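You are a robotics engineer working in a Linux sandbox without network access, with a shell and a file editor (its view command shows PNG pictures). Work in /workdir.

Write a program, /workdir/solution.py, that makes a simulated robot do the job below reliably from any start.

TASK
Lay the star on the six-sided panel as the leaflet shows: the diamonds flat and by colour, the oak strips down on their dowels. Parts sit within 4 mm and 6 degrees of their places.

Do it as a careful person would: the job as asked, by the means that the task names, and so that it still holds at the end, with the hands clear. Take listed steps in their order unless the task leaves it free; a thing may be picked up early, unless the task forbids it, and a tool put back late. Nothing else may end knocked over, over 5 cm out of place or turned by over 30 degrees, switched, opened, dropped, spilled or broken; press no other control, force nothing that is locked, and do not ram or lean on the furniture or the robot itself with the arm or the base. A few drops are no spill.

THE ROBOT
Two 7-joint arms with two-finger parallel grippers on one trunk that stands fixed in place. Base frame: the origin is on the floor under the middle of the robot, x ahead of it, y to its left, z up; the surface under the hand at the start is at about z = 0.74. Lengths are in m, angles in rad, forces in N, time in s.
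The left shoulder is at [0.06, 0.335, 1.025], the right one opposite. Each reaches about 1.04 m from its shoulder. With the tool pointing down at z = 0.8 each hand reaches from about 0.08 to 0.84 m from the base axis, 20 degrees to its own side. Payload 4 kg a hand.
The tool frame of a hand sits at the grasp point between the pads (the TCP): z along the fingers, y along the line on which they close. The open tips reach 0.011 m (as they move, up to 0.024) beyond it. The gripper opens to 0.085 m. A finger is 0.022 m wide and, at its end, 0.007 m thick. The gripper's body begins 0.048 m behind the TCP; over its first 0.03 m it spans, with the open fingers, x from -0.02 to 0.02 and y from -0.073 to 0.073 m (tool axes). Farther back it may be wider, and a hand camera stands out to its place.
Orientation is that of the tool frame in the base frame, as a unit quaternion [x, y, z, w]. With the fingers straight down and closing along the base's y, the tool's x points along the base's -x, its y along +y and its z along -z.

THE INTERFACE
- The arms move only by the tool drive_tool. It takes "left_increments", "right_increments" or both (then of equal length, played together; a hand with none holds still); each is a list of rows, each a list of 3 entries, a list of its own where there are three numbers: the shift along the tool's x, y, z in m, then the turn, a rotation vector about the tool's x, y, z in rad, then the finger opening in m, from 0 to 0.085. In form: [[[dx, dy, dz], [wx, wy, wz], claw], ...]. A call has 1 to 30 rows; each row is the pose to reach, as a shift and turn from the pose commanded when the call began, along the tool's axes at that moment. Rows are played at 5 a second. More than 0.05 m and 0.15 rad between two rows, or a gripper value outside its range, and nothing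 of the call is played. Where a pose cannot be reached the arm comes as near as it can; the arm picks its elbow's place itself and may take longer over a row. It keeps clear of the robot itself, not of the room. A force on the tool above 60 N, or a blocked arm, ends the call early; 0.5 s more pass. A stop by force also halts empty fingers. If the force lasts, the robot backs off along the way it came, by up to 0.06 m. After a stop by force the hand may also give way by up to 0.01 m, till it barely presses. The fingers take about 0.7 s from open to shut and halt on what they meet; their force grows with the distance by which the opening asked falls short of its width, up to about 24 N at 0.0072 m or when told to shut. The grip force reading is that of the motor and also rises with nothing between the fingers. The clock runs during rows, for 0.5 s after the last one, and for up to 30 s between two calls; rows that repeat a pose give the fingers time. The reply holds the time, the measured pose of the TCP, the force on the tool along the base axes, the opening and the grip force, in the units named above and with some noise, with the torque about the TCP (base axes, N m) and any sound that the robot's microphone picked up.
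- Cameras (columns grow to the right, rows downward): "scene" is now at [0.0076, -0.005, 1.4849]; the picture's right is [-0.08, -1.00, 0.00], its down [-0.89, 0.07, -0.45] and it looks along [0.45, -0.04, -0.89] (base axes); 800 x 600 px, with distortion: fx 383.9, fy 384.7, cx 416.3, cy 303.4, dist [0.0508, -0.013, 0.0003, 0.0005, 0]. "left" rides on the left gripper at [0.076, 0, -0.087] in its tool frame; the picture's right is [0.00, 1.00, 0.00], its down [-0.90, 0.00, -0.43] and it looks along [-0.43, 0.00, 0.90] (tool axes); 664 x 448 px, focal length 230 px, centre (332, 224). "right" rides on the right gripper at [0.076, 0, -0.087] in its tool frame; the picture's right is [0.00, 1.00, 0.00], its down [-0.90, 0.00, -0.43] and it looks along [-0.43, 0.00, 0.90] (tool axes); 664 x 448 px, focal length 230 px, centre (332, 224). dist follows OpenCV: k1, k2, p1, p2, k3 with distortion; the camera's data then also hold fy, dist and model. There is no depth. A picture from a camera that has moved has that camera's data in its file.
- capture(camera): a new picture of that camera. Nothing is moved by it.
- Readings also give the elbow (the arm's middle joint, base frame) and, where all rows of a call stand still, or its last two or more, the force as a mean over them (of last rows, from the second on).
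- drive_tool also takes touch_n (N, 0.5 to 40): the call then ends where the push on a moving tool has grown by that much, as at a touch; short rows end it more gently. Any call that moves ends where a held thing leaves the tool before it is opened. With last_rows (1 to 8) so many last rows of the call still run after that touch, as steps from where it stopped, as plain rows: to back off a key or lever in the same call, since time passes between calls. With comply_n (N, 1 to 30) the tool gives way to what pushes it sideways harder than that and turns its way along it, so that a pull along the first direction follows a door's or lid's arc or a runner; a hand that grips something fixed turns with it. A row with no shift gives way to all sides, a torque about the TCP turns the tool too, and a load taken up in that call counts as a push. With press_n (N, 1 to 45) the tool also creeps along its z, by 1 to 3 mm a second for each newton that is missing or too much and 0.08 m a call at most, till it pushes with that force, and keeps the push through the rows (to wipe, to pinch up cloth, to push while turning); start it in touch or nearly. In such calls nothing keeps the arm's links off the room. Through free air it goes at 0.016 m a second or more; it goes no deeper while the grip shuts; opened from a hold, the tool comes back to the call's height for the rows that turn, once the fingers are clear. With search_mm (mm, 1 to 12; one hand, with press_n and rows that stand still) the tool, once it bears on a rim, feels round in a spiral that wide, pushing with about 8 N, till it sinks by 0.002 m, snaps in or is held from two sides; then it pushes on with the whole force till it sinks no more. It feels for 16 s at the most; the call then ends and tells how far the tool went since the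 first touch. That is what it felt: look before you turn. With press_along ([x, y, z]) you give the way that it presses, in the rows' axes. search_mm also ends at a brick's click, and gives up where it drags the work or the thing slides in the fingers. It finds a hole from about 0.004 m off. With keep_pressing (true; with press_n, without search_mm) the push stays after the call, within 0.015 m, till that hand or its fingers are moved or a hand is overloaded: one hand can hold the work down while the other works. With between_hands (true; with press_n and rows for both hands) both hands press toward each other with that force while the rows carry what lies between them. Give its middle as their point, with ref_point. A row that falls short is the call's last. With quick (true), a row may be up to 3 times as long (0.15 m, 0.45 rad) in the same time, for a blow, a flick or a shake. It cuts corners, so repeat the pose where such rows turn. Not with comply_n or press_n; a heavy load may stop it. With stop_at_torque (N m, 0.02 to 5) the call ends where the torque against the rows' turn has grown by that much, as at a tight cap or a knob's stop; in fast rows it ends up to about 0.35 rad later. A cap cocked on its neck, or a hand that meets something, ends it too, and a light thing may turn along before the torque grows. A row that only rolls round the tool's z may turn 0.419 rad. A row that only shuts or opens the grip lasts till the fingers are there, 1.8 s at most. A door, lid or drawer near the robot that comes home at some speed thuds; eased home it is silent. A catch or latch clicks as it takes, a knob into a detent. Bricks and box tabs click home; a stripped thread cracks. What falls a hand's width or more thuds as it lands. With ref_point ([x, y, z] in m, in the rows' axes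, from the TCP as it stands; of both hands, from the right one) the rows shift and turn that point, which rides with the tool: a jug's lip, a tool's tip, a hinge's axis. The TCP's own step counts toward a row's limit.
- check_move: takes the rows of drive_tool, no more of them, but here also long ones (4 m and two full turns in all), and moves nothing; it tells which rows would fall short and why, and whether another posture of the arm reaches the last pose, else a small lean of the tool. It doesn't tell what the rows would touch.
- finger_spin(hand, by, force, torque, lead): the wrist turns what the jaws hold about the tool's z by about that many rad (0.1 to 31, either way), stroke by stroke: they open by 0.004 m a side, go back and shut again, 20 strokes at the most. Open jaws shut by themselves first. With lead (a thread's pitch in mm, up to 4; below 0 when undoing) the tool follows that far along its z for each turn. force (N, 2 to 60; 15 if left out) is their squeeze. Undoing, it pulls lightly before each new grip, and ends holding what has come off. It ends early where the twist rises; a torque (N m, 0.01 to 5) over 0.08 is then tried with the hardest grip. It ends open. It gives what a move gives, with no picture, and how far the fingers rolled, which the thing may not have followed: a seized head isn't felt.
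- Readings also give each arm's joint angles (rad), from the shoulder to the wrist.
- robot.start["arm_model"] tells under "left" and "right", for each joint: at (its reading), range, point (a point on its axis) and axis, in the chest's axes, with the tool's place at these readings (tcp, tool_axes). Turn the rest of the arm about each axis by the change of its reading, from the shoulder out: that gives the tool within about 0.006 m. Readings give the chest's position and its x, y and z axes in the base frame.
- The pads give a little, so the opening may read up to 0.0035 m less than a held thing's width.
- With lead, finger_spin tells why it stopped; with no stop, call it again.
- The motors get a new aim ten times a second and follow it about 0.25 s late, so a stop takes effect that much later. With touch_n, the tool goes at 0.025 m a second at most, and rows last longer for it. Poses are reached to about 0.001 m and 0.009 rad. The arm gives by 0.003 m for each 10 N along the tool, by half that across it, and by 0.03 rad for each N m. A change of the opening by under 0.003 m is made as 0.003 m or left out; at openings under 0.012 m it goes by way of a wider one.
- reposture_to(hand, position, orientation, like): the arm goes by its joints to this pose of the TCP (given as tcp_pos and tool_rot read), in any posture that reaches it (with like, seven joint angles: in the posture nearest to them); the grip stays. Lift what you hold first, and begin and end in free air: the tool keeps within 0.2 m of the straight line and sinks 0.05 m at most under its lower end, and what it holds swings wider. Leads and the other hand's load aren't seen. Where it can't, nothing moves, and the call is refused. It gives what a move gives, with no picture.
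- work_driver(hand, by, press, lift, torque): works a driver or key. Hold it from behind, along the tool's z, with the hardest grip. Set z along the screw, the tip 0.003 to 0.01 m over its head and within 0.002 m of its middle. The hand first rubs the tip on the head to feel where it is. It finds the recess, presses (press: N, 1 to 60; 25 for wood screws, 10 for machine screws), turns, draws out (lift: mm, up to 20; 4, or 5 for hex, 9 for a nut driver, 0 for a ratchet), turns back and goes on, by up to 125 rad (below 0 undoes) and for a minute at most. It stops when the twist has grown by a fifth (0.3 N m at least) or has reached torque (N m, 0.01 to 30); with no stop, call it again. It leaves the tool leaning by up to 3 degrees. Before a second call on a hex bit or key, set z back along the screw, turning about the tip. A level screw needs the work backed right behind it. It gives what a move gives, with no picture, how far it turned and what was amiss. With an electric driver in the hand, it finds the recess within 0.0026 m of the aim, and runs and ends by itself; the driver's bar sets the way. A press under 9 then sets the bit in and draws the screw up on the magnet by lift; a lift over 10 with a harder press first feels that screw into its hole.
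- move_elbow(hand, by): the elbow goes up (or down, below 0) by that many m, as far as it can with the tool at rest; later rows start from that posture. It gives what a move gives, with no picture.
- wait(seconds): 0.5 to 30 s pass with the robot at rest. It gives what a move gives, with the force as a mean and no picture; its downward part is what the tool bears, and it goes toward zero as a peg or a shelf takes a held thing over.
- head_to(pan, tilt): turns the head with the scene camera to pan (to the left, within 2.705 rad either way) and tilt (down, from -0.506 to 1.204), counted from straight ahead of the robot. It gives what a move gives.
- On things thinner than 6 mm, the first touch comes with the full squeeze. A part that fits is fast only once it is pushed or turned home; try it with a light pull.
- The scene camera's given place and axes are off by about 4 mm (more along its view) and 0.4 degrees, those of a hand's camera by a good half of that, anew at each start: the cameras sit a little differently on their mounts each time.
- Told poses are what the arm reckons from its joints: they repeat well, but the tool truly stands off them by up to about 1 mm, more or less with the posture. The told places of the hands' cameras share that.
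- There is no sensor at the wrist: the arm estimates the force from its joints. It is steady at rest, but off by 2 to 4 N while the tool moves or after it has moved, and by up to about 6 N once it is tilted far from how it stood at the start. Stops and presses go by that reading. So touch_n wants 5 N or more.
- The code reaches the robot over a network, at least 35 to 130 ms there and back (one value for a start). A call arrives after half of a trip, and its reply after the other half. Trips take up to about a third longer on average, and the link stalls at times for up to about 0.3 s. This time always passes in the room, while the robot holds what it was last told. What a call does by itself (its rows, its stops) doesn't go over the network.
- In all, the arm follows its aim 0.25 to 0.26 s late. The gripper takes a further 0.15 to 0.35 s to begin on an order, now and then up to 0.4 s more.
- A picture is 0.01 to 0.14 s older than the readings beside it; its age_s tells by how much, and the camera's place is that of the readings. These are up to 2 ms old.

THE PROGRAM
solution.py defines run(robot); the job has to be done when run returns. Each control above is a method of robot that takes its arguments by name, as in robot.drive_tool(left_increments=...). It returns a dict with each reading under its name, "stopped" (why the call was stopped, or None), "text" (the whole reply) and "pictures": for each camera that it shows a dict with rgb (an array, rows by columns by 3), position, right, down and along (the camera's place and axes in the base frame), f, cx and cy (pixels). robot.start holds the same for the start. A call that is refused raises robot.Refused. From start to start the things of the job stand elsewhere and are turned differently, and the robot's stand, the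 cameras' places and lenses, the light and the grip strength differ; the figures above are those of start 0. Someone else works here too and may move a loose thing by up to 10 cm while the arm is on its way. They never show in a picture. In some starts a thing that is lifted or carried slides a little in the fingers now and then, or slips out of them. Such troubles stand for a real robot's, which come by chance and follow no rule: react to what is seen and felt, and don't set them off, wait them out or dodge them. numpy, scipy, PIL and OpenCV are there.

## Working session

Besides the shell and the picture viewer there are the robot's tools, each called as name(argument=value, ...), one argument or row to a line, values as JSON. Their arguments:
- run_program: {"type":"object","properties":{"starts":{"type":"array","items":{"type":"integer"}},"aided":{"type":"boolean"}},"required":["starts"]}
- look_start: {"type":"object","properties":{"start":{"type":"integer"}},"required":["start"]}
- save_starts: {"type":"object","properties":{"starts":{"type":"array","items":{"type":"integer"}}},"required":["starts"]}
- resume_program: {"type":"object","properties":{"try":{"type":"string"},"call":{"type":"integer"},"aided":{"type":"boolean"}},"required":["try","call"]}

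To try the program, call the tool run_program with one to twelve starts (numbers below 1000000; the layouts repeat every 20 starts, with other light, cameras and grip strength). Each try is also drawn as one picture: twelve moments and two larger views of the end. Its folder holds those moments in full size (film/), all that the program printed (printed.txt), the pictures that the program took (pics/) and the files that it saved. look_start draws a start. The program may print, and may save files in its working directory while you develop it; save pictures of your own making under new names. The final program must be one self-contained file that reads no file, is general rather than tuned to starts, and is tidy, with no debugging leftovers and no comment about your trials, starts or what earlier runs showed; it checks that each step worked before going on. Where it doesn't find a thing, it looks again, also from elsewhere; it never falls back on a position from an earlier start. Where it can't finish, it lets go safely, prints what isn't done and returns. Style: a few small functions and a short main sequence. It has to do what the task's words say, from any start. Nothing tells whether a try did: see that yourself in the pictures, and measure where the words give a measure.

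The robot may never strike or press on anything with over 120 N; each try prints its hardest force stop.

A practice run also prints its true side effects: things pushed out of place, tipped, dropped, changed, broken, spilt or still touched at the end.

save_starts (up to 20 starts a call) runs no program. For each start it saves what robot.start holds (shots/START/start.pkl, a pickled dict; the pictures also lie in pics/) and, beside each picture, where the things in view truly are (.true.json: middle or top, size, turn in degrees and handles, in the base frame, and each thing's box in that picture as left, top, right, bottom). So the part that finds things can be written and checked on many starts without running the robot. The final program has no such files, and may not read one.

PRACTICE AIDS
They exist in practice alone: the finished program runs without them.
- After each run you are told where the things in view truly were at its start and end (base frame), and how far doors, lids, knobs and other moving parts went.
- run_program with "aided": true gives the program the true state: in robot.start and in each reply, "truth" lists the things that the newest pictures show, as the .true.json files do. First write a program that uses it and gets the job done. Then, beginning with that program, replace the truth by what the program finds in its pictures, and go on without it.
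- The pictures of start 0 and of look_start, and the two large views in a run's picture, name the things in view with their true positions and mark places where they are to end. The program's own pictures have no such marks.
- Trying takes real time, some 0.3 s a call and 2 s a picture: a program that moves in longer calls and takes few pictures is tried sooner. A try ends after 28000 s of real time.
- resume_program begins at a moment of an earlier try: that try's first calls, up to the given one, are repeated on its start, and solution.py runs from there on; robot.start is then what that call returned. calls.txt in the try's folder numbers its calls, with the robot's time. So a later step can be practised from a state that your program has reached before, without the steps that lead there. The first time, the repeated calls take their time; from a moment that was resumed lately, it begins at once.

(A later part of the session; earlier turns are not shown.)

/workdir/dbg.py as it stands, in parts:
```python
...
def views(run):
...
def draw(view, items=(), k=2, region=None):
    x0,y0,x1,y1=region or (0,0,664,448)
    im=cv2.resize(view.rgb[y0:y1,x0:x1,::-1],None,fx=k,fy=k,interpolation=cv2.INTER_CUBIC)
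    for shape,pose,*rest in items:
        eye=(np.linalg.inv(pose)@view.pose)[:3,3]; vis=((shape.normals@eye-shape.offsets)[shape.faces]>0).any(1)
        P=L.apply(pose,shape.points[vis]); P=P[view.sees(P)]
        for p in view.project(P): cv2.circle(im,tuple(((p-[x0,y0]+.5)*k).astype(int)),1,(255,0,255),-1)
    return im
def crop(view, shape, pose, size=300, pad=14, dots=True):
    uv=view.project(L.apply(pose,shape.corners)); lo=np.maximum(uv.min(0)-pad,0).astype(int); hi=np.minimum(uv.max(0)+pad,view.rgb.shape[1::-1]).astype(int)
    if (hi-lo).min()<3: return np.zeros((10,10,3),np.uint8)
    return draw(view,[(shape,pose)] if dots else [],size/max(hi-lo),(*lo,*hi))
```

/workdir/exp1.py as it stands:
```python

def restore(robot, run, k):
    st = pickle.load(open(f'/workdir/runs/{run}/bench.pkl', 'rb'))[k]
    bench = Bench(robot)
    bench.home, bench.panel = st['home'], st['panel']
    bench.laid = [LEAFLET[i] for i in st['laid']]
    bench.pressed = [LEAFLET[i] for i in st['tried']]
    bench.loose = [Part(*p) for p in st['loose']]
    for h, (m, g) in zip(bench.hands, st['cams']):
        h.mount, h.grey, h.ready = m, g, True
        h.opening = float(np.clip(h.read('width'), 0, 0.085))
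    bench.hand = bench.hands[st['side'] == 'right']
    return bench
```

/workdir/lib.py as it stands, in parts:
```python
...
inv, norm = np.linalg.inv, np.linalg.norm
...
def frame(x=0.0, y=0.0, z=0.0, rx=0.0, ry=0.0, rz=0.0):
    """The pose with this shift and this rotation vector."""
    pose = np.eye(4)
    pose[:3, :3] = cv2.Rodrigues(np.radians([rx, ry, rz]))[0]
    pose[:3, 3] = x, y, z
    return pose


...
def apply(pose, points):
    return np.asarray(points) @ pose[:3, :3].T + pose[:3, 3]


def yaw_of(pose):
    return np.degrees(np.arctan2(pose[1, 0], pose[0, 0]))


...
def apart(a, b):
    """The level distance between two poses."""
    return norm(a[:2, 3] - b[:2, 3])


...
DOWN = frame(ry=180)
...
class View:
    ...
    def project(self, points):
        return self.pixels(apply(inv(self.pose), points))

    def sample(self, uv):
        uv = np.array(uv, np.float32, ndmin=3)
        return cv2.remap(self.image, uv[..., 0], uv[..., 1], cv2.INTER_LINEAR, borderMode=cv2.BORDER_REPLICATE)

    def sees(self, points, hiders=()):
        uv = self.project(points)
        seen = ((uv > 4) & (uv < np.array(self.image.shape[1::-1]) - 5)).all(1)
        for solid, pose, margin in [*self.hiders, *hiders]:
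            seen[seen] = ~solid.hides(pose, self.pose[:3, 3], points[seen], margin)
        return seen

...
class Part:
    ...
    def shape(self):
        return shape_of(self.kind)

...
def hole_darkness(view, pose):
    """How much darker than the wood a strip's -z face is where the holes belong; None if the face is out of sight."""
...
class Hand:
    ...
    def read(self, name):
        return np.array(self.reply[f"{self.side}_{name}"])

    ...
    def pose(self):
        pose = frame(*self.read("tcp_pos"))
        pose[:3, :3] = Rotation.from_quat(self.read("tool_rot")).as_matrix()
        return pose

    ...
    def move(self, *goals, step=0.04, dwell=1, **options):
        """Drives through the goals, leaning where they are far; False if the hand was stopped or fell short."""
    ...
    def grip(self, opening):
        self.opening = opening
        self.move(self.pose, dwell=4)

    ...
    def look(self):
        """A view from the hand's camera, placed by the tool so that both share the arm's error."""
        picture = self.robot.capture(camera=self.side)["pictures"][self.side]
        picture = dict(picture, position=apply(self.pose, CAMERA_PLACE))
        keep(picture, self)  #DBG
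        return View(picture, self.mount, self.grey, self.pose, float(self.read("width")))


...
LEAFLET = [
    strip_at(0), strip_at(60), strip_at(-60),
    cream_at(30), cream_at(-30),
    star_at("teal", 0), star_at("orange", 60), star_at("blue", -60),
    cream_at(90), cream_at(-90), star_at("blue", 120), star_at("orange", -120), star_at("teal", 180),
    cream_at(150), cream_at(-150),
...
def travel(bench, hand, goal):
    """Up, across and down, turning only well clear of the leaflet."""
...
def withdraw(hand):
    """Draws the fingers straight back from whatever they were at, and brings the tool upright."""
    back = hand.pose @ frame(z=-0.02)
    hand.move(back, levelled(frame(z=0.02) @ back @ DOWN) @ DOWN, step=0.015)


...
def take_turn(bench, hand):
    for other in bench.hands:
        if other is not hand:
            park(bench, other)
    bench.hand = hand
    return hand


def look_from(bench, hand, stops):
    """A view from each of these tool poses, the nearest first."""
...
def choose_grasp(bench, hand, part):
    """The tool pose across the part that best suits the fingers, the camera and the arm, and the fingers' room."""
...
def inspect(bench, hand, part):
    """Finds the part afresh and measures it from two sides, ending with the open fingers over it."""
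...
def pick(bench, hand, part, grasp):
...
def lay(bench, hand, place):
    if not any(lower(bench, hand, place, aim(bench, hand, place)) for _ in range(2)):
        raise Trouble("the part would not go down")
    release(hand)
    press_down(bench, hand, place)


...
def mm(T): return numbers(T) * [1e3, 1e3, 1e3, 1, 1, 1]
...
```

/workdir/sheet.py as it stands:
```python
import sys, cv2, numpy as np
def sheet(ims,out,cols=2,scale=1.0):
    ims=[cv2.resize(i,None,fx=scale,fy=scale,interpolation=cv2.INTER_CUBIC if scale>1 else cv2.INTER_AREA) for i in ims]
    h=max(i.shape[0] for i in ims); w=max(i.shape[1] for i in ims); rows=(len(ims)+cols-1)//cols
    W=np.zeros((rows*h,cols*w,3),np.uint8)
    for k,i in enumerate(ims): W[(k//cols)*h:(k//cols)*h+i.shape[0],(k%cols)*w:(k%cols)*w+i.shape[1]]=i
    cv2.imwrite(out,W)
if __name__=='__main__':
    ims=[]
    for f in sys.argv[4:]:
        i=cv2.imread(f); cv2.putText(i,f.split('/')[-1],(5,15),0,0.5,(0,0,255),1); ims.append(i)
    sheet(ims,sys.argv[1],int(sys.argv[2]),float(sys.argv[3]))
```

resume_program(
  try="011_start5",
  call=94,
)

```text
start 5: the program ran to its end; ended at 212 s after 64 calls; force stops 0; side effects: none; picture: runs/016_start5/film.png
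truly, at the start (base frame, m): oak edge strip middle [0.667, -0.134, 0.748], turned 89.0 degrees; oak edge strip middle [0.669, 0.291, 0.748], turned 97.0 degrees; oak edge strip middle [0.662, -0.286, 0.755], turned -162.0 degrees; oak edge strip middle [0.628, 0.451, 0.757], turned 178.0 degrees; oak edge strip middle [0.572, -0.213, 0.757], turned -90.0 degrees; oak edge strip middle [0.572, 0.357, 0.757], turned -90.0 degrees; teal diamond middle [0.49, -0.123, 0.757], turned -6.0 degrees; orange diamond middle [0.385, 0.362, 0.757], turned 1.0 degrees; blue diamond middle [0.49, 0.457, 0.757], turned -5.0 degrees; teal diamond middle [0.379, -0.348, 0.757], turned 33.0 degrees; orange diamond middle [0.385, 0.267, 0.757], turned -4.0 degrees; blue diamond middle [0.49, -0.218, 0.757], turned 3.0 degrees; cream diamond middle [0.338, -0.117, 0.757], turned 85.0 degrees; cream diamond middle [0.353, -0.251, 0.757], turned 156.0 degrees; cream diamond middle [0.385, 0.457, 0.757], turned -2.0 degrees; cream diamond middle [0.49, 0.267, 0.757], turned 5.0 degrees
truly, at the end (base frame, m): oak edge strip middle [0.577, 0.074, 0.769], turned -90.0 degrees; oak edge strip middle [0.413, 0.335, 0.757], turned 9.0 degrees; oak edge strip middle [0.662, -0.286, 0.755], turned -162.0 degrees; oak edge strip middle [0.628, 0.451, 0.757], turned 178.0 degrees; oak edge strip middle [0.53, 0.153, 0.769], turned -30.0 degrees; oak edge strip middle [0.572, 0.357, 0.757], turned -90.0 degrees; teal diamond middle [0.49, -0.123, 0.757], turned -6.0 degrees; orange diamond middle [0.385, 0.362, 0.757], turned 1.0 degrees; blue diamond middle [0.49, 0.457, 0.757], turned -5.0 degrees; teal diamond middle [0.379, -0.348, 0.757], turned 33.0 degrees; orange diamond middle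 [0.385, 0.264, 0.757], turned -4.0 degrees; blue diamond middle [0.49, -0.218, 0.757], turned 3.0 degrees; cream diamond middle [0.338, -0.117, 0.757], turned 85.0 degrees; cream diamond middle [0.353, -0.251, 0.757], turned 156.0 degrees; cream diamond middle [0.385, 0.457, 0.757], turned -2.0 degrees; cream diamond middle [0.49, 0.267, 0.757], turned 5.0 degrees
185.4
   holes [None, None]
   holes [np.float32(-0.016060472), None]
  measure oak [669.19 291.64 747.52   0.42  -0.1  -82.47] roll -90
   shows oak [(101, 0.88), (62, 0.92)] 124 1.0
  grasp 1.0602510805684087 98.0 0.0559 [  0.   0.  25.   0.  -0. 180.]
  gripped 0.0159 [-0.2  -0.44 -0.38  0.31  0.18 -0.34]
10 56 [ 0.14 -0.82 -0.56] ['every row is in reach', 'every row is in reach', 'every row is in reach', 'every row is in reach']
10 -56 [-0.14  0.82 -0.56] ['every row is in reach', 'every row is in reach', 'every row is in reach', 'every row is in reach']
50 56 [ 0.64 -0.53 -0.56] ['left hand would fall short: row 14, 15, 16, 17, 18, 19 (row 14: joint ', 'every row is in reach', 'every row is in reach', 'every row is in reach']
50 -56 [-0.64  0.53 -0.56] ['every row is in reach', 'every row is in reach', 'left hand would fall short: row 17, 18 (row 17: joint 6 at its end (1 ', 'every row is in reach']
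90 56 [ 0.83  0.   -0.56] ['left hand would fall short: row 12, 13, 14, 15, 16, 17, 18 (row 12: jo', 'left hand would fall short: row 12, 13, 14, 15, 16, 17, 18 (row 12: jo', 'every row is in reach', 'every row is in reach']
90 -56 [-0.83  0.   -0.56] ['every row is in reach', 'every row is in reach', 'left hand would fall short: row 12, 13 (row 12: joint 6 at its end (1 ', 'left hand would fall short: row 13, 14 (row 13: joint 6 at its end (1 ']
130 56 [ 0.64  0.53 -0.56] ['every row is in reach', 'left hand would fall short: row 13, 14, 15, 16, 17, 18 (row 13: joint ', 'every row is in reach', 'every row is in reach']
130 -56 [-0.64 -0.53 -0.56] ['every row is in reach', 'every row is in reach', 'every row is in reach', 'left hand would fall short: row 15, 16 (row 15: joint 6 at its end (1 ']
180 56 [ 0.    0.83 -0.56] ['every row is in reach', 'every row is in reach', 'every row is in reach', 'every row is in reach']
180 -56 [-0.   -0.83 -0.56] ['every row is in reach', 'every row is in reach', 'every row is in reach', 'every row is in reach']
220 56 [-0.53  0.64 -0.56] ['every row is in reach', 'every row is in reach', 'every row is in reach', 'every row is in reach']
220 -56 [ 0.53 -0.64 -0.56] ['left hand would fall short: row 26, 27, 28, 29 (row 26: joint 4 at its', 'every row is in reach', 'every row is in reach', 'every row is in reach']
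{'stopped': None, 'text': 'every row is in reach', 'every row is in reach': '', 'pictures': {}}
  aside -90 [418.68 311.57 770.79  55.84   5.05   9.28] 0.001802417232058394
  view 2 left 209.3
  view 3 left 212.3
```

```bash
cd /workdir && cut -c1-330 runs/016_start5/printed.txt | head -40
```

```text
  grasp 1.3348455791484408 100.0 0.0529 [ -0.   0.  25.   0.  -0. 180.]
  view 0 left 182.8
   spot oak 0.55 [665.74 291.   754.6  -85.  ]
  grasp 1.126908576993857 95.0 0.0537 [ -0.  -0.  25.   0.  -0. 180.]
  view 1 left 185.4
   holes [None, None]
   holes [np.float32(-0.016060472), None]
  measure oak [669.19 291.64 747.52   0.42  -0.1  -82.47] roll -90
   shows oak [(101, 0.88), (62, 0.92)] 124 1.0
  grasp 1.0602510805684087 98.0 0.0559 [  0.   0.  25.   0.  -0. 180.]
  gripped 0.0159 [-0.2  -0.44 -0.38  0.31  0.18 -0.34]
10 56 [ 0.14 -0.82 -0.56] ['every row is in reach', 'every row is in reach', 'every row is in reach', 'every row is in reach']
10 -56 [-0.14  0.82 -0.56] ['every row is in reach', 'every row is in reach', 'every row is in reach', 'every row is in reach']
50 56 [ 0.64 -0.53 -0.56] ['left hand would fall short: row 14, 15, 16, 17, 18, 19 (row 14: joint ', 'every row is in reach', 'every row is in reach', 'every row is in reach']
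50 -56 [-0.64  0.53 -0.56] ['every row is in reach', 'every row is in reach', 'left hand would fall short: row 17, 18 (row 17: joint 6 at its end (1 ', 'every row is in reach']
90 56 [ 0.83  0.   -0.56] ['left hand would fall short: row 12, 13, 14, 15, 16, 17, 18 (row 12: jo', 'left hand would fall short: row 12, 13, 14, 15, 16, 17, 18 (row 12: jo', 'every row is in reach', 'every row is in reach']
90 -56 [-0.83  0.   -0.56] ['every row is in reach', 'every row is in reach', 'left hand would fall short: row 12, 13 (row 12: joint 6 at its end (1 ', 'left hand would fall short: row 13, 14 (row 13: joint 6 at its end (1 ']
130 56 [ 0.64  0.53 -0.56] ['every row is in reach', 'left hand would fall short: row 13, 14, 15, 16, 17, 18 (row 13: joint ', 'every row is in reach', 'every row is in reach']
130 -56 [-0.64 -0.53 -0.56] ['every row is in reach', 'every row is in reach', 'every row is in reach', 'left hand would fall short: row 15, 16 (row 15: joint 6 at its end (1 ']
180 56 [ 0.    0.83 -0.56] ['every row is in reach', 'every row is in reach', 'every row is in reach', 'every row is in reach']
180 -56 [-0.   -0.83 -0.56] ['every row is in reach', 'every row is in reach', 'every row is in reach', 'every row is in reach']
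220 56 [-0.53  0.64 -0.56] ['every row is in reach', 'every row is in reach', 'every row is in reach', 'every row is in reach']
220 -56 [ 0.53 -0.64 -0.56] ['left hand would fall short: row 26, 27, 28, 29 (row 26: joint 4 at its', 'every row is in reach', 'every row is in reach', 'every row is in reach']
{'stopped': None, 'text': 'every row is in reach', 'every row is in reach': '', 'pictures': {}}
  aside -90 [418.68 311.57 770.79  55.84   5.05   9.28] 0.001802417232058394
  view 2 left 209.3
  view 3 left 212.3
```

```bash
cd /workdir && python3 - <<'E'
from dbg import *
V=views('016_start5')
sheet([draw(v,[],1.2) for v in V],'pics/a.png',2)
E
```

```text
(no output)
```

View /workdir/pics/a.png

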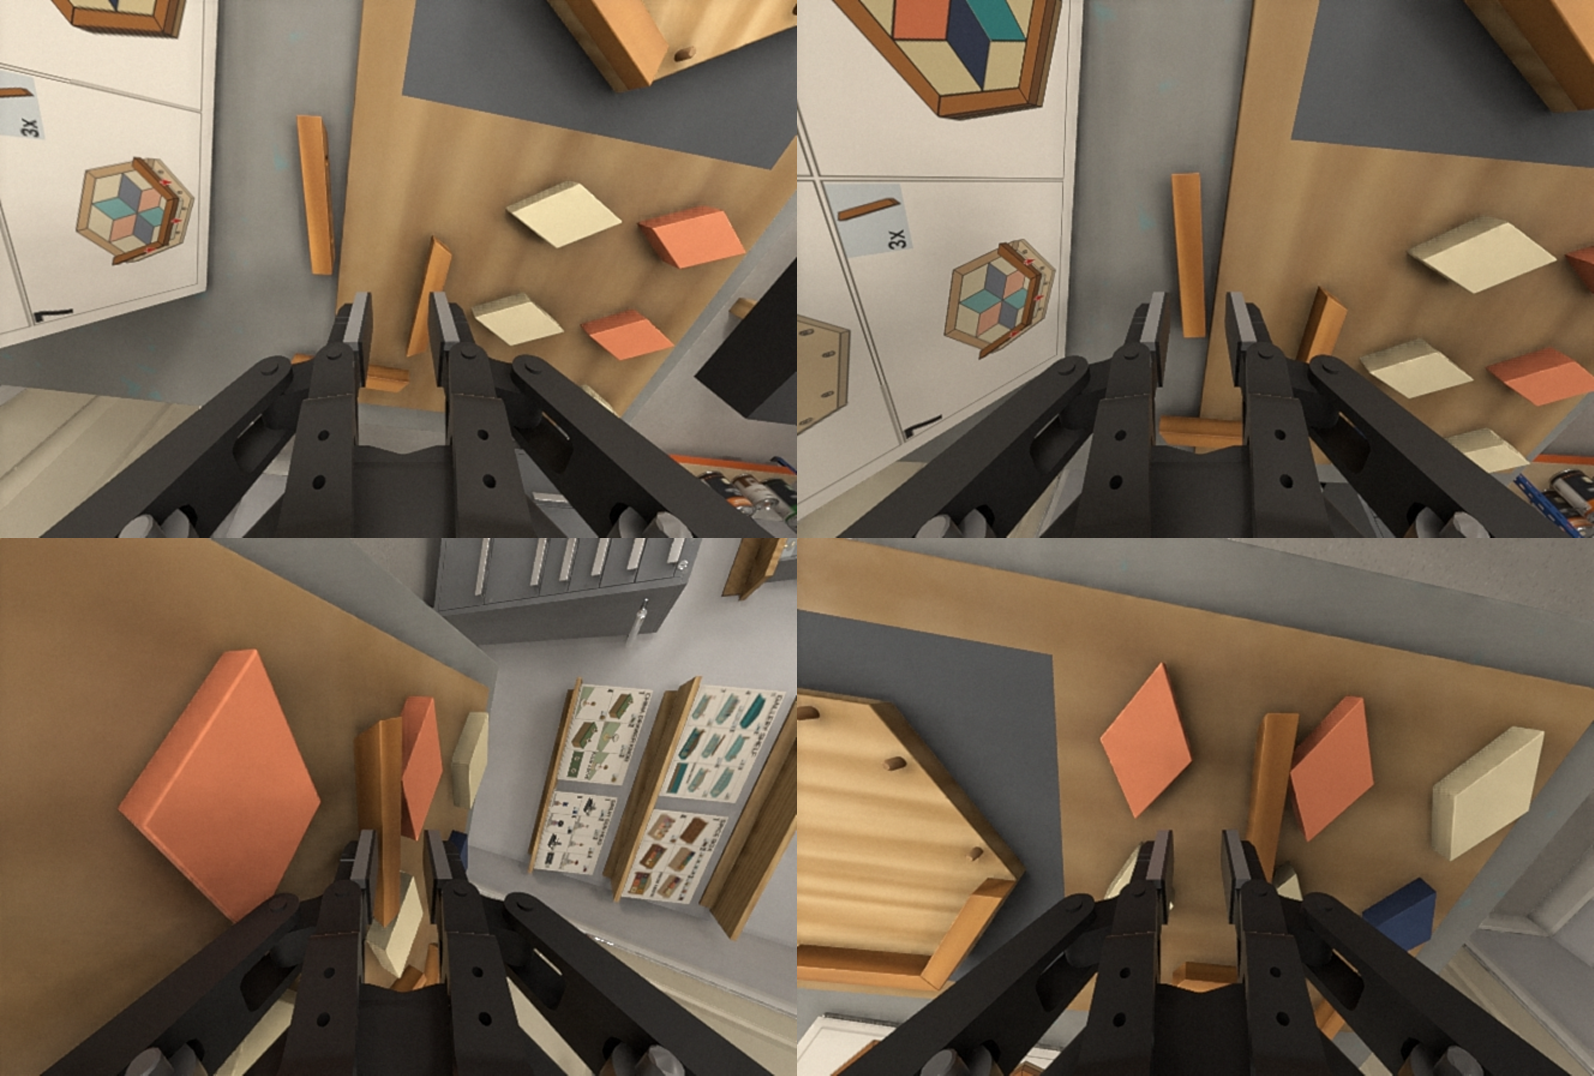

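```bash
cd /workdir && cat > exp2.py <<'E'

def run(robot):
    global GRIP_DEPTH
    bench = restore(robot, '011_start5', 2)
    hand = take_turn(bench, bench.hands[0])
    near = lambda x, y: min(bench.loose, key=lambda p: apart(p.pose, frame(x, y)))
    for (x, y), k in ((0.49, 0.267), 3), ((0.385, 0.267), 6):
        part = inspect(bench, hand, near(x, y))
        pick(bench, hand, part, choose_grasp(bench, hand, part)[0])
        lay(bench, hand, LEAFLET[k]); withdraw(hand)
    part = inspect(bench, hand, near(0.669, 0.291))
    for side in (-0.1, 0.1):
        look_from(bench, hand, [frame(*part.pose[:3, 3], rz=97) @ frame(0, side * (1 if side > 0 else 0.55), 0.07) @ DOWN])
    for depth, tilt, lift in (0.007, 56, 0), (0.0055, 56, 0), (0.0055, 62, 0), (0.0055, 52, 0), (0.007, 62, 0), (0.0055, 56, 0.001):
        GRIP_DEPTH = depth
        pick(bench, hand, part, choose_grasp(bench, hand, part)[0])
        seat = hand.held.pose @ frame(rx=part.roll)
        tool = frame(0.44, 0.275, bench.home[2, 3], rz=180) @ frame(rz=yaw_of(DOWN @ seat), z=-0.004) @ inv(seat)
        tool = frame(0.44, 0.275, 0.757, rx=tilt) @ frame(-0.44, -0.275, -0.757) @ tool
        travel(bench, hand, frame(z=0.03) @ tool)
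        hand.move(frame(z=-0.01) @ tool, step=0.003, touch_n=6)
        print('TIP', depth, tilt, lift, 'roll before', part.roll, 'z', mm(hand.pose @ hand.held.pose)[:3], hand.read('wrist_force'))
        hand.look()
        if lift: hand.move(hand.pose @ frame(z=-lift))
        hand.grip(0.023)
        print('   opened', hand.read('wrist_force'), hand.read('width'))
        hand.look()
        hand.held = None
        withdraw(hand)
        bench.loose.append(Part('oak', frame(0.44, 0.275, 0.757)))
        part = inspect(bench, hand, bench.loose[-1])
E
cat lib.py exp1.py exp2.py > solution.py
```

```text
(no output)
```

resume_program(
  try="011_start5",
  call=94,
)

```text
start 5: the program ran to its end; ended at 462 s after 143 calls; force stops 0; side effects: none; picture: runs/017_start5/film.png
truly, at the start (base frame, m): oak edge strip middle [0.667, -0.134, 0.748], turned 89.0 degrees; oak edge strip middle [0.669, 0.291, 0.748], turned 97.0 degrees; oak edge strip middle [0.662, -0.286, 0.755], turned -162.0 degrees; oak edge strip middle [0.628, 0.451, 0.757], turned 178.0 degrees; oak edge strip middle [0.572, -0.213, 0.757], turned -90.0 degrees; oak edge strip middle [0.572, 0.357, 0.757], turned -90.0 degrees; teal diamond middle [0.49, -0.123, 0.757], turned -6.0 degrees; orange diamond middle [0.385, 0.362, 0.757], turned 1.0 degrees; blue diamond middle [0.49, 0.457, 0.757], turned -5.0 degrees; teal diamond middle [0.379, -0.348, 0.757], turned 33.0 degrees; orange diamond middle [0.385, 0.267, 0.757], turned -4.0 degrees; blue diamond middle [0.49, -0.218, 0.757], turned 3.0 degrees; cream diamond middle [0.338, -0.117, 0.757], turned 85.0 degrees; cream diamond middle [0.353, -0.251, 0.757], turned 156.0 degrees; cream diamond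 middle [0.385, 0.457, 0.757], turned -2.0 degrees; cream diamond middle [0.49, 0.267, 0.757], turned 5.0 degrees
truly, at the end (base frame, m): oak edge strip middle [0.578, 0.073, 0.769], turned -90.0 degrees; oak edge strip middle [0.439, 0.283, 0.757], turned 1.0 degrees; oak edge strip middle [0.662, -0.286, 0.755], turned -162.0 degrees; oak edge strip middle [0.628, 0.451, 0.757], turned 178.0 degrees; oak edge strip middle [0.531, 0.153, 0.769], turned -30.0 degrees; oak edge strip middle [0.572, 0.357, 0.757], turned -90.0 degrees; teal diamond middle [0.49, -0.123, 0.757], turned -6.0 degrees; orange diamond middle [0.385, 0.362, 0.757], turned 1.0 degrees; blue diamond middle [0.49, 0.457, 0.757], turned -5.0 degrees; teal diamond middle [0.379, -0.348, 0.757], turned 33.0 degrees; orange diamond middle [0.506, 0.109, 0.769], turned 60.0 degrees; blue diamond middle [0.49, -0.218, 0.757], turned 3.0 degrees; cream diamond middle [0.338, -0.117, 0.757], turned 85.0 degrees; cream diamond middle [0.353, -0.251, 0.757], turned 156.0 degrees; cream diamond middle [0.385, 0.457, 0.757], turned -2.0 degrees; cream diamond middle [0.549, 0.109, 0.769], turned 120.0 degrees
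0.0 0.0505 [  0.    0.   26.5   0.   -0.  180. ]
  view 22 left 359.9
   spot oak 0.43 [438.  277.  754.6   0. ]
  grasp 0.8517463592650392 180.0 0.0498 [  0.    0.   26.5   0.   -0.  180. ]
  view 23 left 362.4
   holes [None, None]
   holes [None, None]
  measure oak [440.11 278.22 757.42  -2.21  -4.68 179.75] roll -90
   shows oak [(101, 0.79), (62, 0.9)] 124 0.8
  grasp 0.4010397012342139 -0.0 0.0492 [  0.    0.   26.5   0.   -0.  180. ]
  gripped 0.0159 [ 0.25  0.38 -0.31  0.12  0.03  0.06]
TIP 0.0055 52 0 roll before -90 z [440.95 275.96 760.53] [-0.3  2.1  2.2]
  view 24 left 386.2
   opened [-0.3  3.   1.8] 0.0227
  view 25 left 388.3
  grasp 0.8517463592650392 180.0 0.0505 [  0.    0.   26.5   0.   -0.  180. ]
  view 26 left 392.8
   spot oak 0.44 [430.  269.  754.6   0. ]
  grasp 0.8517463592650392 180.0 0.0537 [  0.    0.   26.5   0.   -0.  180. ]
  view 27 left 395.3
   holes [np.float32(0.7613543), np.float32(0.85164285)]
   holes [None, None]
  measure oak [439.88 268.81 755.83  -0.14  -0.4   -1.67] roll 180
   shows oak [(101, 0.86), (87, 0.85)] 124 0.93
  grasp 0.40834728758079897 -2.0 0.0559 [ 0.  0. 25. -0. -0. -0.]
  gripped 0.0159 [-0.32  0.2   0.43 -0.23 -0.11 -0.18]
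TIP 0.007 62 0 roll before 180 z [440.28 275.16 774.61] [-0.6  1.9  1.8]
  view 28 left 418.4
   opened [-0.5  2.1  0.8] 0.0227
  view 29 left 420.5
  grasp 0.8517463592650392 180.0 0.0505 [  0.   0.  25.   0.  -0. 180.]
  view 30 left 425.4
   spot oak 0.66 [440.  275.  754.6   0. ]
  grasp 0.8517463592650392 180.0 0.0505 [  0.   0.  25.   0.  -0. 180.]
  view 31 left 427.9
   holes [None, None]
   holes [np.float32(0.7696439), np.float32(0.8408864)]
  measure oak [ 439.61  277.1   756.56   -0.42    5.42 -179.75] roll 180
   shows oak [(99, 0.84), (87, 0.71)] 124 0.95
  grasp 0.3990982113654718 0.0 0.0502 [  0.    0.   26.5   0.   -0.  180. ]
  gripped 0.0159 [ 0.14 -0.    0.11 -0.21  0.19 -0.05]
TIP 0.0055 56 0.001 roll before 180 z [440.16 275.52 762.17] [0.3 3.3 2.7]
  view 32 left 451.6
   opened [-0.1  3.   1.6] 0.0227
  view 33 left 454.6
  grasp 0.8517463592650392 180.0 0.0505 [  0.    0.   26.5   0.   -0.  180. ]
  view 34 left 459.4
   spot oak 0.45 [432.  283.  754.6   0. ]
  grasp 0.8517463592650392 180.0 0.0426 [  0.    0.   26.5   0.   -0.  180. ]
  view 35 left 461.8
   holes [np.float32(0.75268185), np.float32(0.8148842)]
   holes [None, None]
  measure oak [439.99 283.15 756.66   1.25  -0.63   0.67] roll 180
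   shows oak [(101, 0.88), (87, 0.74)] 124 0.92
```

```bash
cd /workdir && grep -vE "spot|shows|grasp" runs/017_start5/printed.txt | cut -c1-150 | head -100
```

```text
  view 0 left 182.4
  view 1 left 184.9
  measure cream [490.02 268.05 756.76   0.21  -0.4    5.06] roll 0
  gripped 0.0408 [ 0.33 -0.44 -0.13  0.08  0.51 -0.22]
  view 2 left 196.5
  view 3 left 198.2
  panel [486.08  73.66 760.23   0.     0.03   0.3 ] 385 0.61
  down [0. 0.] [-0.14  0.06 -5.34  0.45 -0.34 -0.07] entry 11.0 0.012
  pressed 0.41
  view 4 left 223.3
  view 5 left 226.5
  measure orange [385.64 267.86 755.72   0.17  -1.22  -4.  ] roll 0
  gripped 0.0408 [ 0.19 -0.76  0.23 -0.45 -0.1  -0.01]
  view 6 left 236.7
  view 7 left 238.4
  panel [486.46  73.75 760.7   -0.03  -0.01   0.35] 349 0.69
  down [0. 0.] [ 0.17  0.45 -6.98  0.36  0.04  0.07] entry 11.0 0.012
  pressed 0.01
  view 8 left 262.0
  view 9 left 265.2
   holes [None, None]
   holes [None, None]
  measure oak [669.26 291.38 748.37  -1.65  -0.37  97.29] roll -90
  view 10 left 267.6
  view 11 left 270.1
  gripped 0.0159 [0.49 0.02 0.07 0.06 0.41 0.  ]
TIP 0.007 56 0 roll before -90 z [440.24 275.95 762.39] [0.  1.4 1.3]
  view 12 left 286.9
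   opened [-0.5  2.9  2.1] 0.0227
  view 13 left 289.0
  view 14 left 293.7
  view 15 left 296.7
   holes [None, None]
   holes [None, None]
  measure oak [ 439.96  284.87  757.16    2.1     4.97 -179.61] roll -90
  gripped 0.0159 [ 0.16 -0.13  0.41  0.19  0.08  0.08]
TIP 0.0055 56 0 roll before -90 z [440.73 275.22 762.99] [1.  1.6 1.1]
  view 16 left 320.6
   opened [1.  2.6 2. ] 0.0227
  view 17 left 322.7
  view 18 left 327.4
  view 19 left 329.9
   holes [None, None]
   holes [None, None]
  measure oak [440.5  285.66 756.16  -0.52  -5.66 178.78] roll -90
  gripped 0.0159 [-0.36  0.48  0.64 -0.04  0.11 -0.09]
TIP 0.0055 62 0 roll before -90 z [440.27 275.3  773.7 ] [0.2 1.9 2.2]
  view 20 left 353.0
   opened [-0.5  2.1  1.9] 0.0227
  view 21 left 355.1
  view 22 left 359.9
  view 23 left 362.4
   holes [None, None]
   holes [None, None]
  measure oak [440.11 278.22 757.42  -2.21  -4.68 179.75] roll -90
  gripped 0.0159 [ 0.25  0.38 -0.31  0.12  0.03  0.06]
TIP 0.0055 52 0 roll before -90 z [440.95 275.96 760.53] [-0.3  2.1  2.2]
  view 24 left 386.2
   opened [-0.3  3.   1.8] 0.0227
  view 25 left 388.3
  view 26 left 392.8
  view 27 left 395.3
   holes [np.float32(0.7613543), np.float32(0.85164285)]
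   holes [None, None]
  measure oak [439.88 268.81 755.83  -0.14  -0.4   -1.67] roll 180
  gripped 0.0159 [-0.32  0.2   0.43 -0.23 -0.11 -0.18]
TIP 0.007 62 0 roll before 180 z [440.28 275.16 774.61] [-0.6  1.9  1.8]
  view 28 left 418.4
   opened [-0.5  2.1  0.8] 0.0227
  view 29 left 420.5
  view 30 left 425.4
  view 31 left 427.9
   holes [None, None]
   holes [np.float32(0.7696439), np.float32(0.8408864)]
  measure oak [ 439.61  277.1   756.56   -0.42    5.42 -179.75] roll 180
  gripped 0.0159 [ 0.14 -0.    0.11 -0.21  0.19 -0.05]
TIP 0.0055 56 0.001 roll before 180 z [440.16 275.52 762.17] [0.3 3.3 2.7]
  view 32 left 451.6
   opened [-0.1  3.   1.6] 0.0227
  view 33 left 454.6
  view 34 left 459.4
  view 35 left 461.8
   holes [np.float32(0.75268185), np.float32(0.8148842)]
   holes [None, None]
  measure oak [439.99 283.15 756.66   1.25  -0.63   0.67] roll 180
```

```bash
cd /workdir && python3 - <<'E'
from dbg import *
V=views('017_start5')
up=L.frame(0.66926,0.29138,0.74837,rz=97.29)
ims=[]
for i in (8,10,11):
    for r in (90,-90):
        print(i,r,L.hole_darkness(V[i],up@L.frame(rx=r)), (lambda s:(-s[2]/L.norm(s)).round(2))(L.apply(L.inv(up@L.frame(rx=r)),V[i].pose[:3,3])))
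    ims.append(crop(V[i],L.STRIP,up,600,dots=False))
W=views('016_start5'); ims.append(crop(W[0],L.STRIP,up,600,dots=False))
for r in (90,-90): print(L.hole_darkness(W[0],up@L.frame(rx=r)),(lambda s:(-s[2]/L.norm(s)).round(2))(L.apply(L.inv(up@L.frame(rx=r)),W[0].pose[:3,3])))
for i,y in (14,.285),(18,.2856),(26,.2688): ims.append(crop(V[i],L.STRIP,L.frame(.44,y,.757),600,dots=False))
h=max(i.shape[0] for i in ims)
cv2.imwrite('pics/a.png',np.hstack([np.pad(i,((0,h-i.shape[0]),(0,4),(0,0))) for i in ims]))
E
```

```text
8 90 -0.15276542 0.26
8 -90 None -0.26
10 90 None -0.3
10 -90 0.0026747584 0.3
11 90 0.10058403 0.49
11 -90 None -0.49
-0.018154502 0.26
None -0.26
```

View /workdir/pics/a.png

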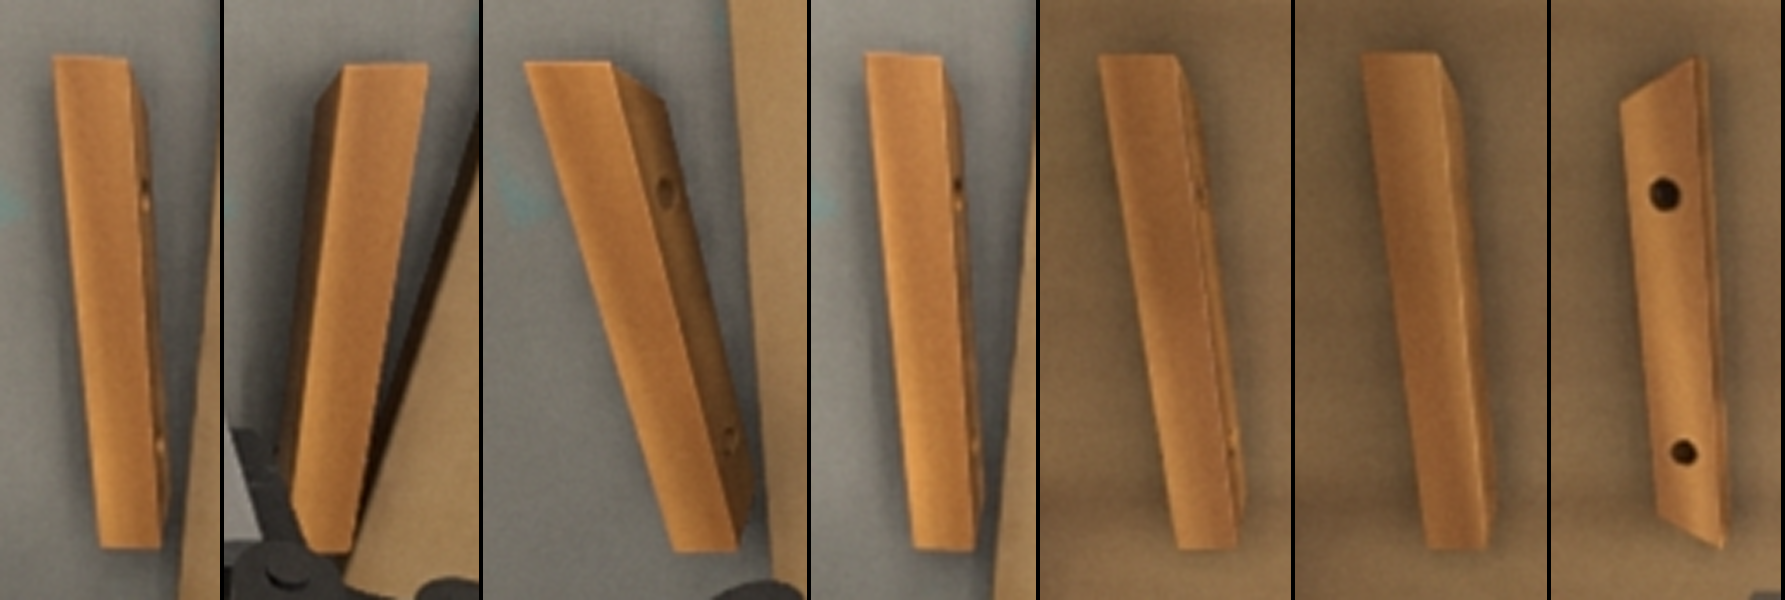

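```bash
cd /workdir && cat > t7.py <<'E'
from dbg import *
import re
np.set_printoptions(precision=3, suppress=True, linewidth=190)
def marks(view,pose,at=0.03):
    sight=L.apply(L.inv(pose),view.pose[:3,3]); s=-sight[2]/L.norm(sight)
    if s<0.15: return None
    patch=np.stack(np.meshgrid(np.linspace(-0.008,0.008,17),[-0.002,0,0.002],-0.008),-1)[:,:,0]
    out=[]
    for x in -at,at:
        P=L.apply(pose,patch+[x,0,0])
        if view.sees(P.reshape(-1,3)).all():
            sh=np.log(view.sample(view.project(P)).mean(-1)+10)
            out.append(np.std(sh-np.linspace(sh[:,0],sh[:,-1],17).T))
    return round(s,2),np.array(out)
for run in ['017_start5','011_start5','011_start17','011_start3','011_start6','011_start12','011_start14']:
    V=views(run); last=0; n=0
    for l in open(f'runs/{run}/printed.txt'):
        if l.startswith('  view'): last=int(l.split()[1])
        m=re.match(r'  measure oak \[(.*)\] roll (.*)',l)
        if m and n<7:
            n+=1
            x=np.array(m[1].split(),float); up=L.frame(*x[:3]/1e3,*x[3:])
            print(run,last,'roll',m[2],[(r,marks(V[last-1],up@L.frame(rx=r))) for r in (90,-90,180) if marks(V[last-1],up@L.frame(rx=r))])
V=views('017_start5');up=L.frame(0.66926,0.29138,0.74837,rz=97.29)
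print(marks(V[11],up@L.frame(rx=90)),marks(V[10],up@L.frame(rx=-90)))
E
python3 t7.py | sed 's/np.float64//g; s/array//g; s/, dtype=float32//g'
```

```text
017_start5 9 roll -90 [(90, ((0.24), ([0.134, 0.123]))), (180, ((0.95), ([0.008, 0.008])))]
017_start5 15 roll -90 [(90, ((0.24), ([0.07 , 0.054]))), (180, ((0.94), ([0.011, 0.011])))]
017_start5 19 roll -90 [(90, ((0.23), ([0.03 , 0.013]))), (180, ((0.95), ([0.011, 0.01 ])))]
017_start5 23 roll -90 [(90, ((0.22), ([0.092, 0.092]))), (180, ((0.95), ([0.011, 0.009])))]
017_start5 27 roll 180 [(-90, ((0.22), ([0.015, 0.018]))), (180, ((0.95), ([0.448, 0.502])))]
017_start5 31 roll 180 [(90, ((0.21), ([0.023, 0.008]))), (180, ((0.96), ([0.424, 0.52 ])))]
017_start5 35 roll 180 [(-90, ((0.27), ([0.014, 0.02 ]))), (180, ((0.94), ([0.441, 0.457])))]
011_start5 16 roll 0 [(90, ((0.26), ([0.019, 0.012]))), (180, ((0.95), ([0.005, 0.006])))]
011_start5 21 roll 0 [(-90, ((0.23), ([0.01 , 0.021]))), (180, ((0.92), ([0.005, 0.006])))]
011_start5 26 roll -90 [(90, ((0.24), ([0.124, 0.088]))), (180, ((0.94), ([0.008, 0.008])))]
011_start5 30 roll -90 [(90, ((0.33), ([0.153, 0.196]))), (180, ((0.92), ([0.007, 0.01 ])))]
011_start5 34 roll -90 [(180, ((0.97), ([0.01 , 0.009])))]
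011_start5 38 roll -90 [(180, ((0.97), ([0.007, 0.007])))]
011_start5 42 roll 0 [(-90, ((0.21), ([0.014, 0.02 ]))), (180, ((0.96), ([0.008, 0.007])))]
011_start17 13 roll 0 [(90, ((0.23), ([0.023, 0.008]))), (180, ((0.91), ([0.005, 0.005])))]
011_start17 18 roll -90 [(-90, ((0.28), ([0.104, 0.165]))), (180, ((0.95), ([0.008, 0.006])))]
011_start17 22 roll -90 [(90, ((0.2), ([0.138, 0.215]))), (180, ((0.96), ([0.006, 0.009])))]
011_start17 26 roll -90 [(-90, ((0.28), ([0.018, 0.022]))), (180, ((0.93), ([0.005, 0.007])))]
011_start17 30 roll -90 [(90, ((0.22), ([0.018, 0.02 ]))), (180, ((0.95), ([0.007, 0.005])))]
011_start17 34 roll -90 [(90, ((0.26), ([0.208, 0.207]))), (180, ((0.93), ([0.006, 0.005])))]
011_start17 38 roll -90 [(-90, ((0.29), ([0.012, 0.013]))), (180, ((0.93), ([0.006, 0.004])))]
011_start3 13 roll 0 [(-90, ((0.25), ([0.017, 0.015]))), (180, ((0.95), ([0.005, 0.005])))]
011_start3 18 roll 0 [(-90, ((0.29), ([0.028, 0.02 ]))), (180, ((0.92), ([0.008, 0.009])))]
011_start3 27 roll 0 [(-90, ((0.28), ([0.016, 0.013]))), (180, ((0.94), ([0.01 , 0.009])))]
011_start3 33 roll 0 [(-90, ((0.27), ([0.023, 0.016]))), (180, ((0.94), ([0.005, 0.005])))]
011_start6 13 roll 0 [(-90, ((0.3), ([0.02 , 0.012]))), (180, ((0.93), ([0.004, 0.005])))]
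011_start6 25 roll 0 [(-90, ((0.21), ([0.01 , 0.006]))), (180, ((0.95), ([0.005, 0.005])))]
011_start6 30 roll 0 [(90, ((0.28), ([0.035, 0.016]))), (180, ((0.94), ([0.004, 0.004])))]
011_start6 78 roll 0 [(-90, ((0.15), ([0.011, 0.013]))), (180, ((0.97), ([0.003, 0.004])))]
011_start6 97 roll 0 [(90, ((0.21), ([0.017, 0.032]))), (180, ((0.96), ([0.004, 0.004])))]
011_start12 13 roll 0 [(-90, ((0.31), ([0.01 , 0.017]))), (180, ((0.93), ([0.02, 0.02])))]
011_start12 17 roll 0 [(-90, ((0.28), ([0.014, 0.008]))), (180, ((0.95), ([0.008, 0.009])))]
011_start12 26 roll 0 [(180, ((0.99), ([0.016, 0.009])))]
011_start12 30 roll 0 [(180, ((1.0), ([0.025, 0.006])))]
011_start12 34 roll -90 [(-90, ((0.61), ([0.01 , 0.013]))), (180, ((0.79), ([0.003, 0.006])))]
011_start12 38 roll 0 [(-90, ((0.56), ([0.008, 0.009]))), (180, ((0.81), ([0.005, 0.005])))]
011_start12 42 roll -90 [(-90, ((0.57), ([0.007, 0.005]))), (180, ((0.81), ([0.004, 0.006])))]
011_start14 13 roll 0 [(90, ((0.33), ([0.015]))), (180, ((0.8), ([0.006])))]
011_start14 17 roll 0 [(90, ((0.37), ([0.01 , 0.008]))), (180, ((0.85), ([0.006, 0.006])))]
011_start14 21 roll 0 [(90, ((0.37), ([0.008, 0.011]))), (180, ((0.85), ([0.007, 0.007])))]
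011_start14 25 roll 0 [(90, ((0.37), ([0.01 , 0.006]))), (180, ((0.86), ([0.006, 0.007])))]
011_start14 29 roll 0 [(90, ((0.38), ([0.006, 0.01 ]))), (180, ((0.85), ([0.004, 0.006])))]
011_start14 33 roll 0 [(90, ((0.39), ([0.012, 0.008]))), (180, ((0.84), ([0.006, 0.005])))]
011_start14 37 roll 0 [(90, ((0.37), ([0.013, 0.005]))), (180, ((0.86), ([0.006, 0.007])))]
((0.49), ([0.136, 0.061])) ((0.3), ([0.018]))
```

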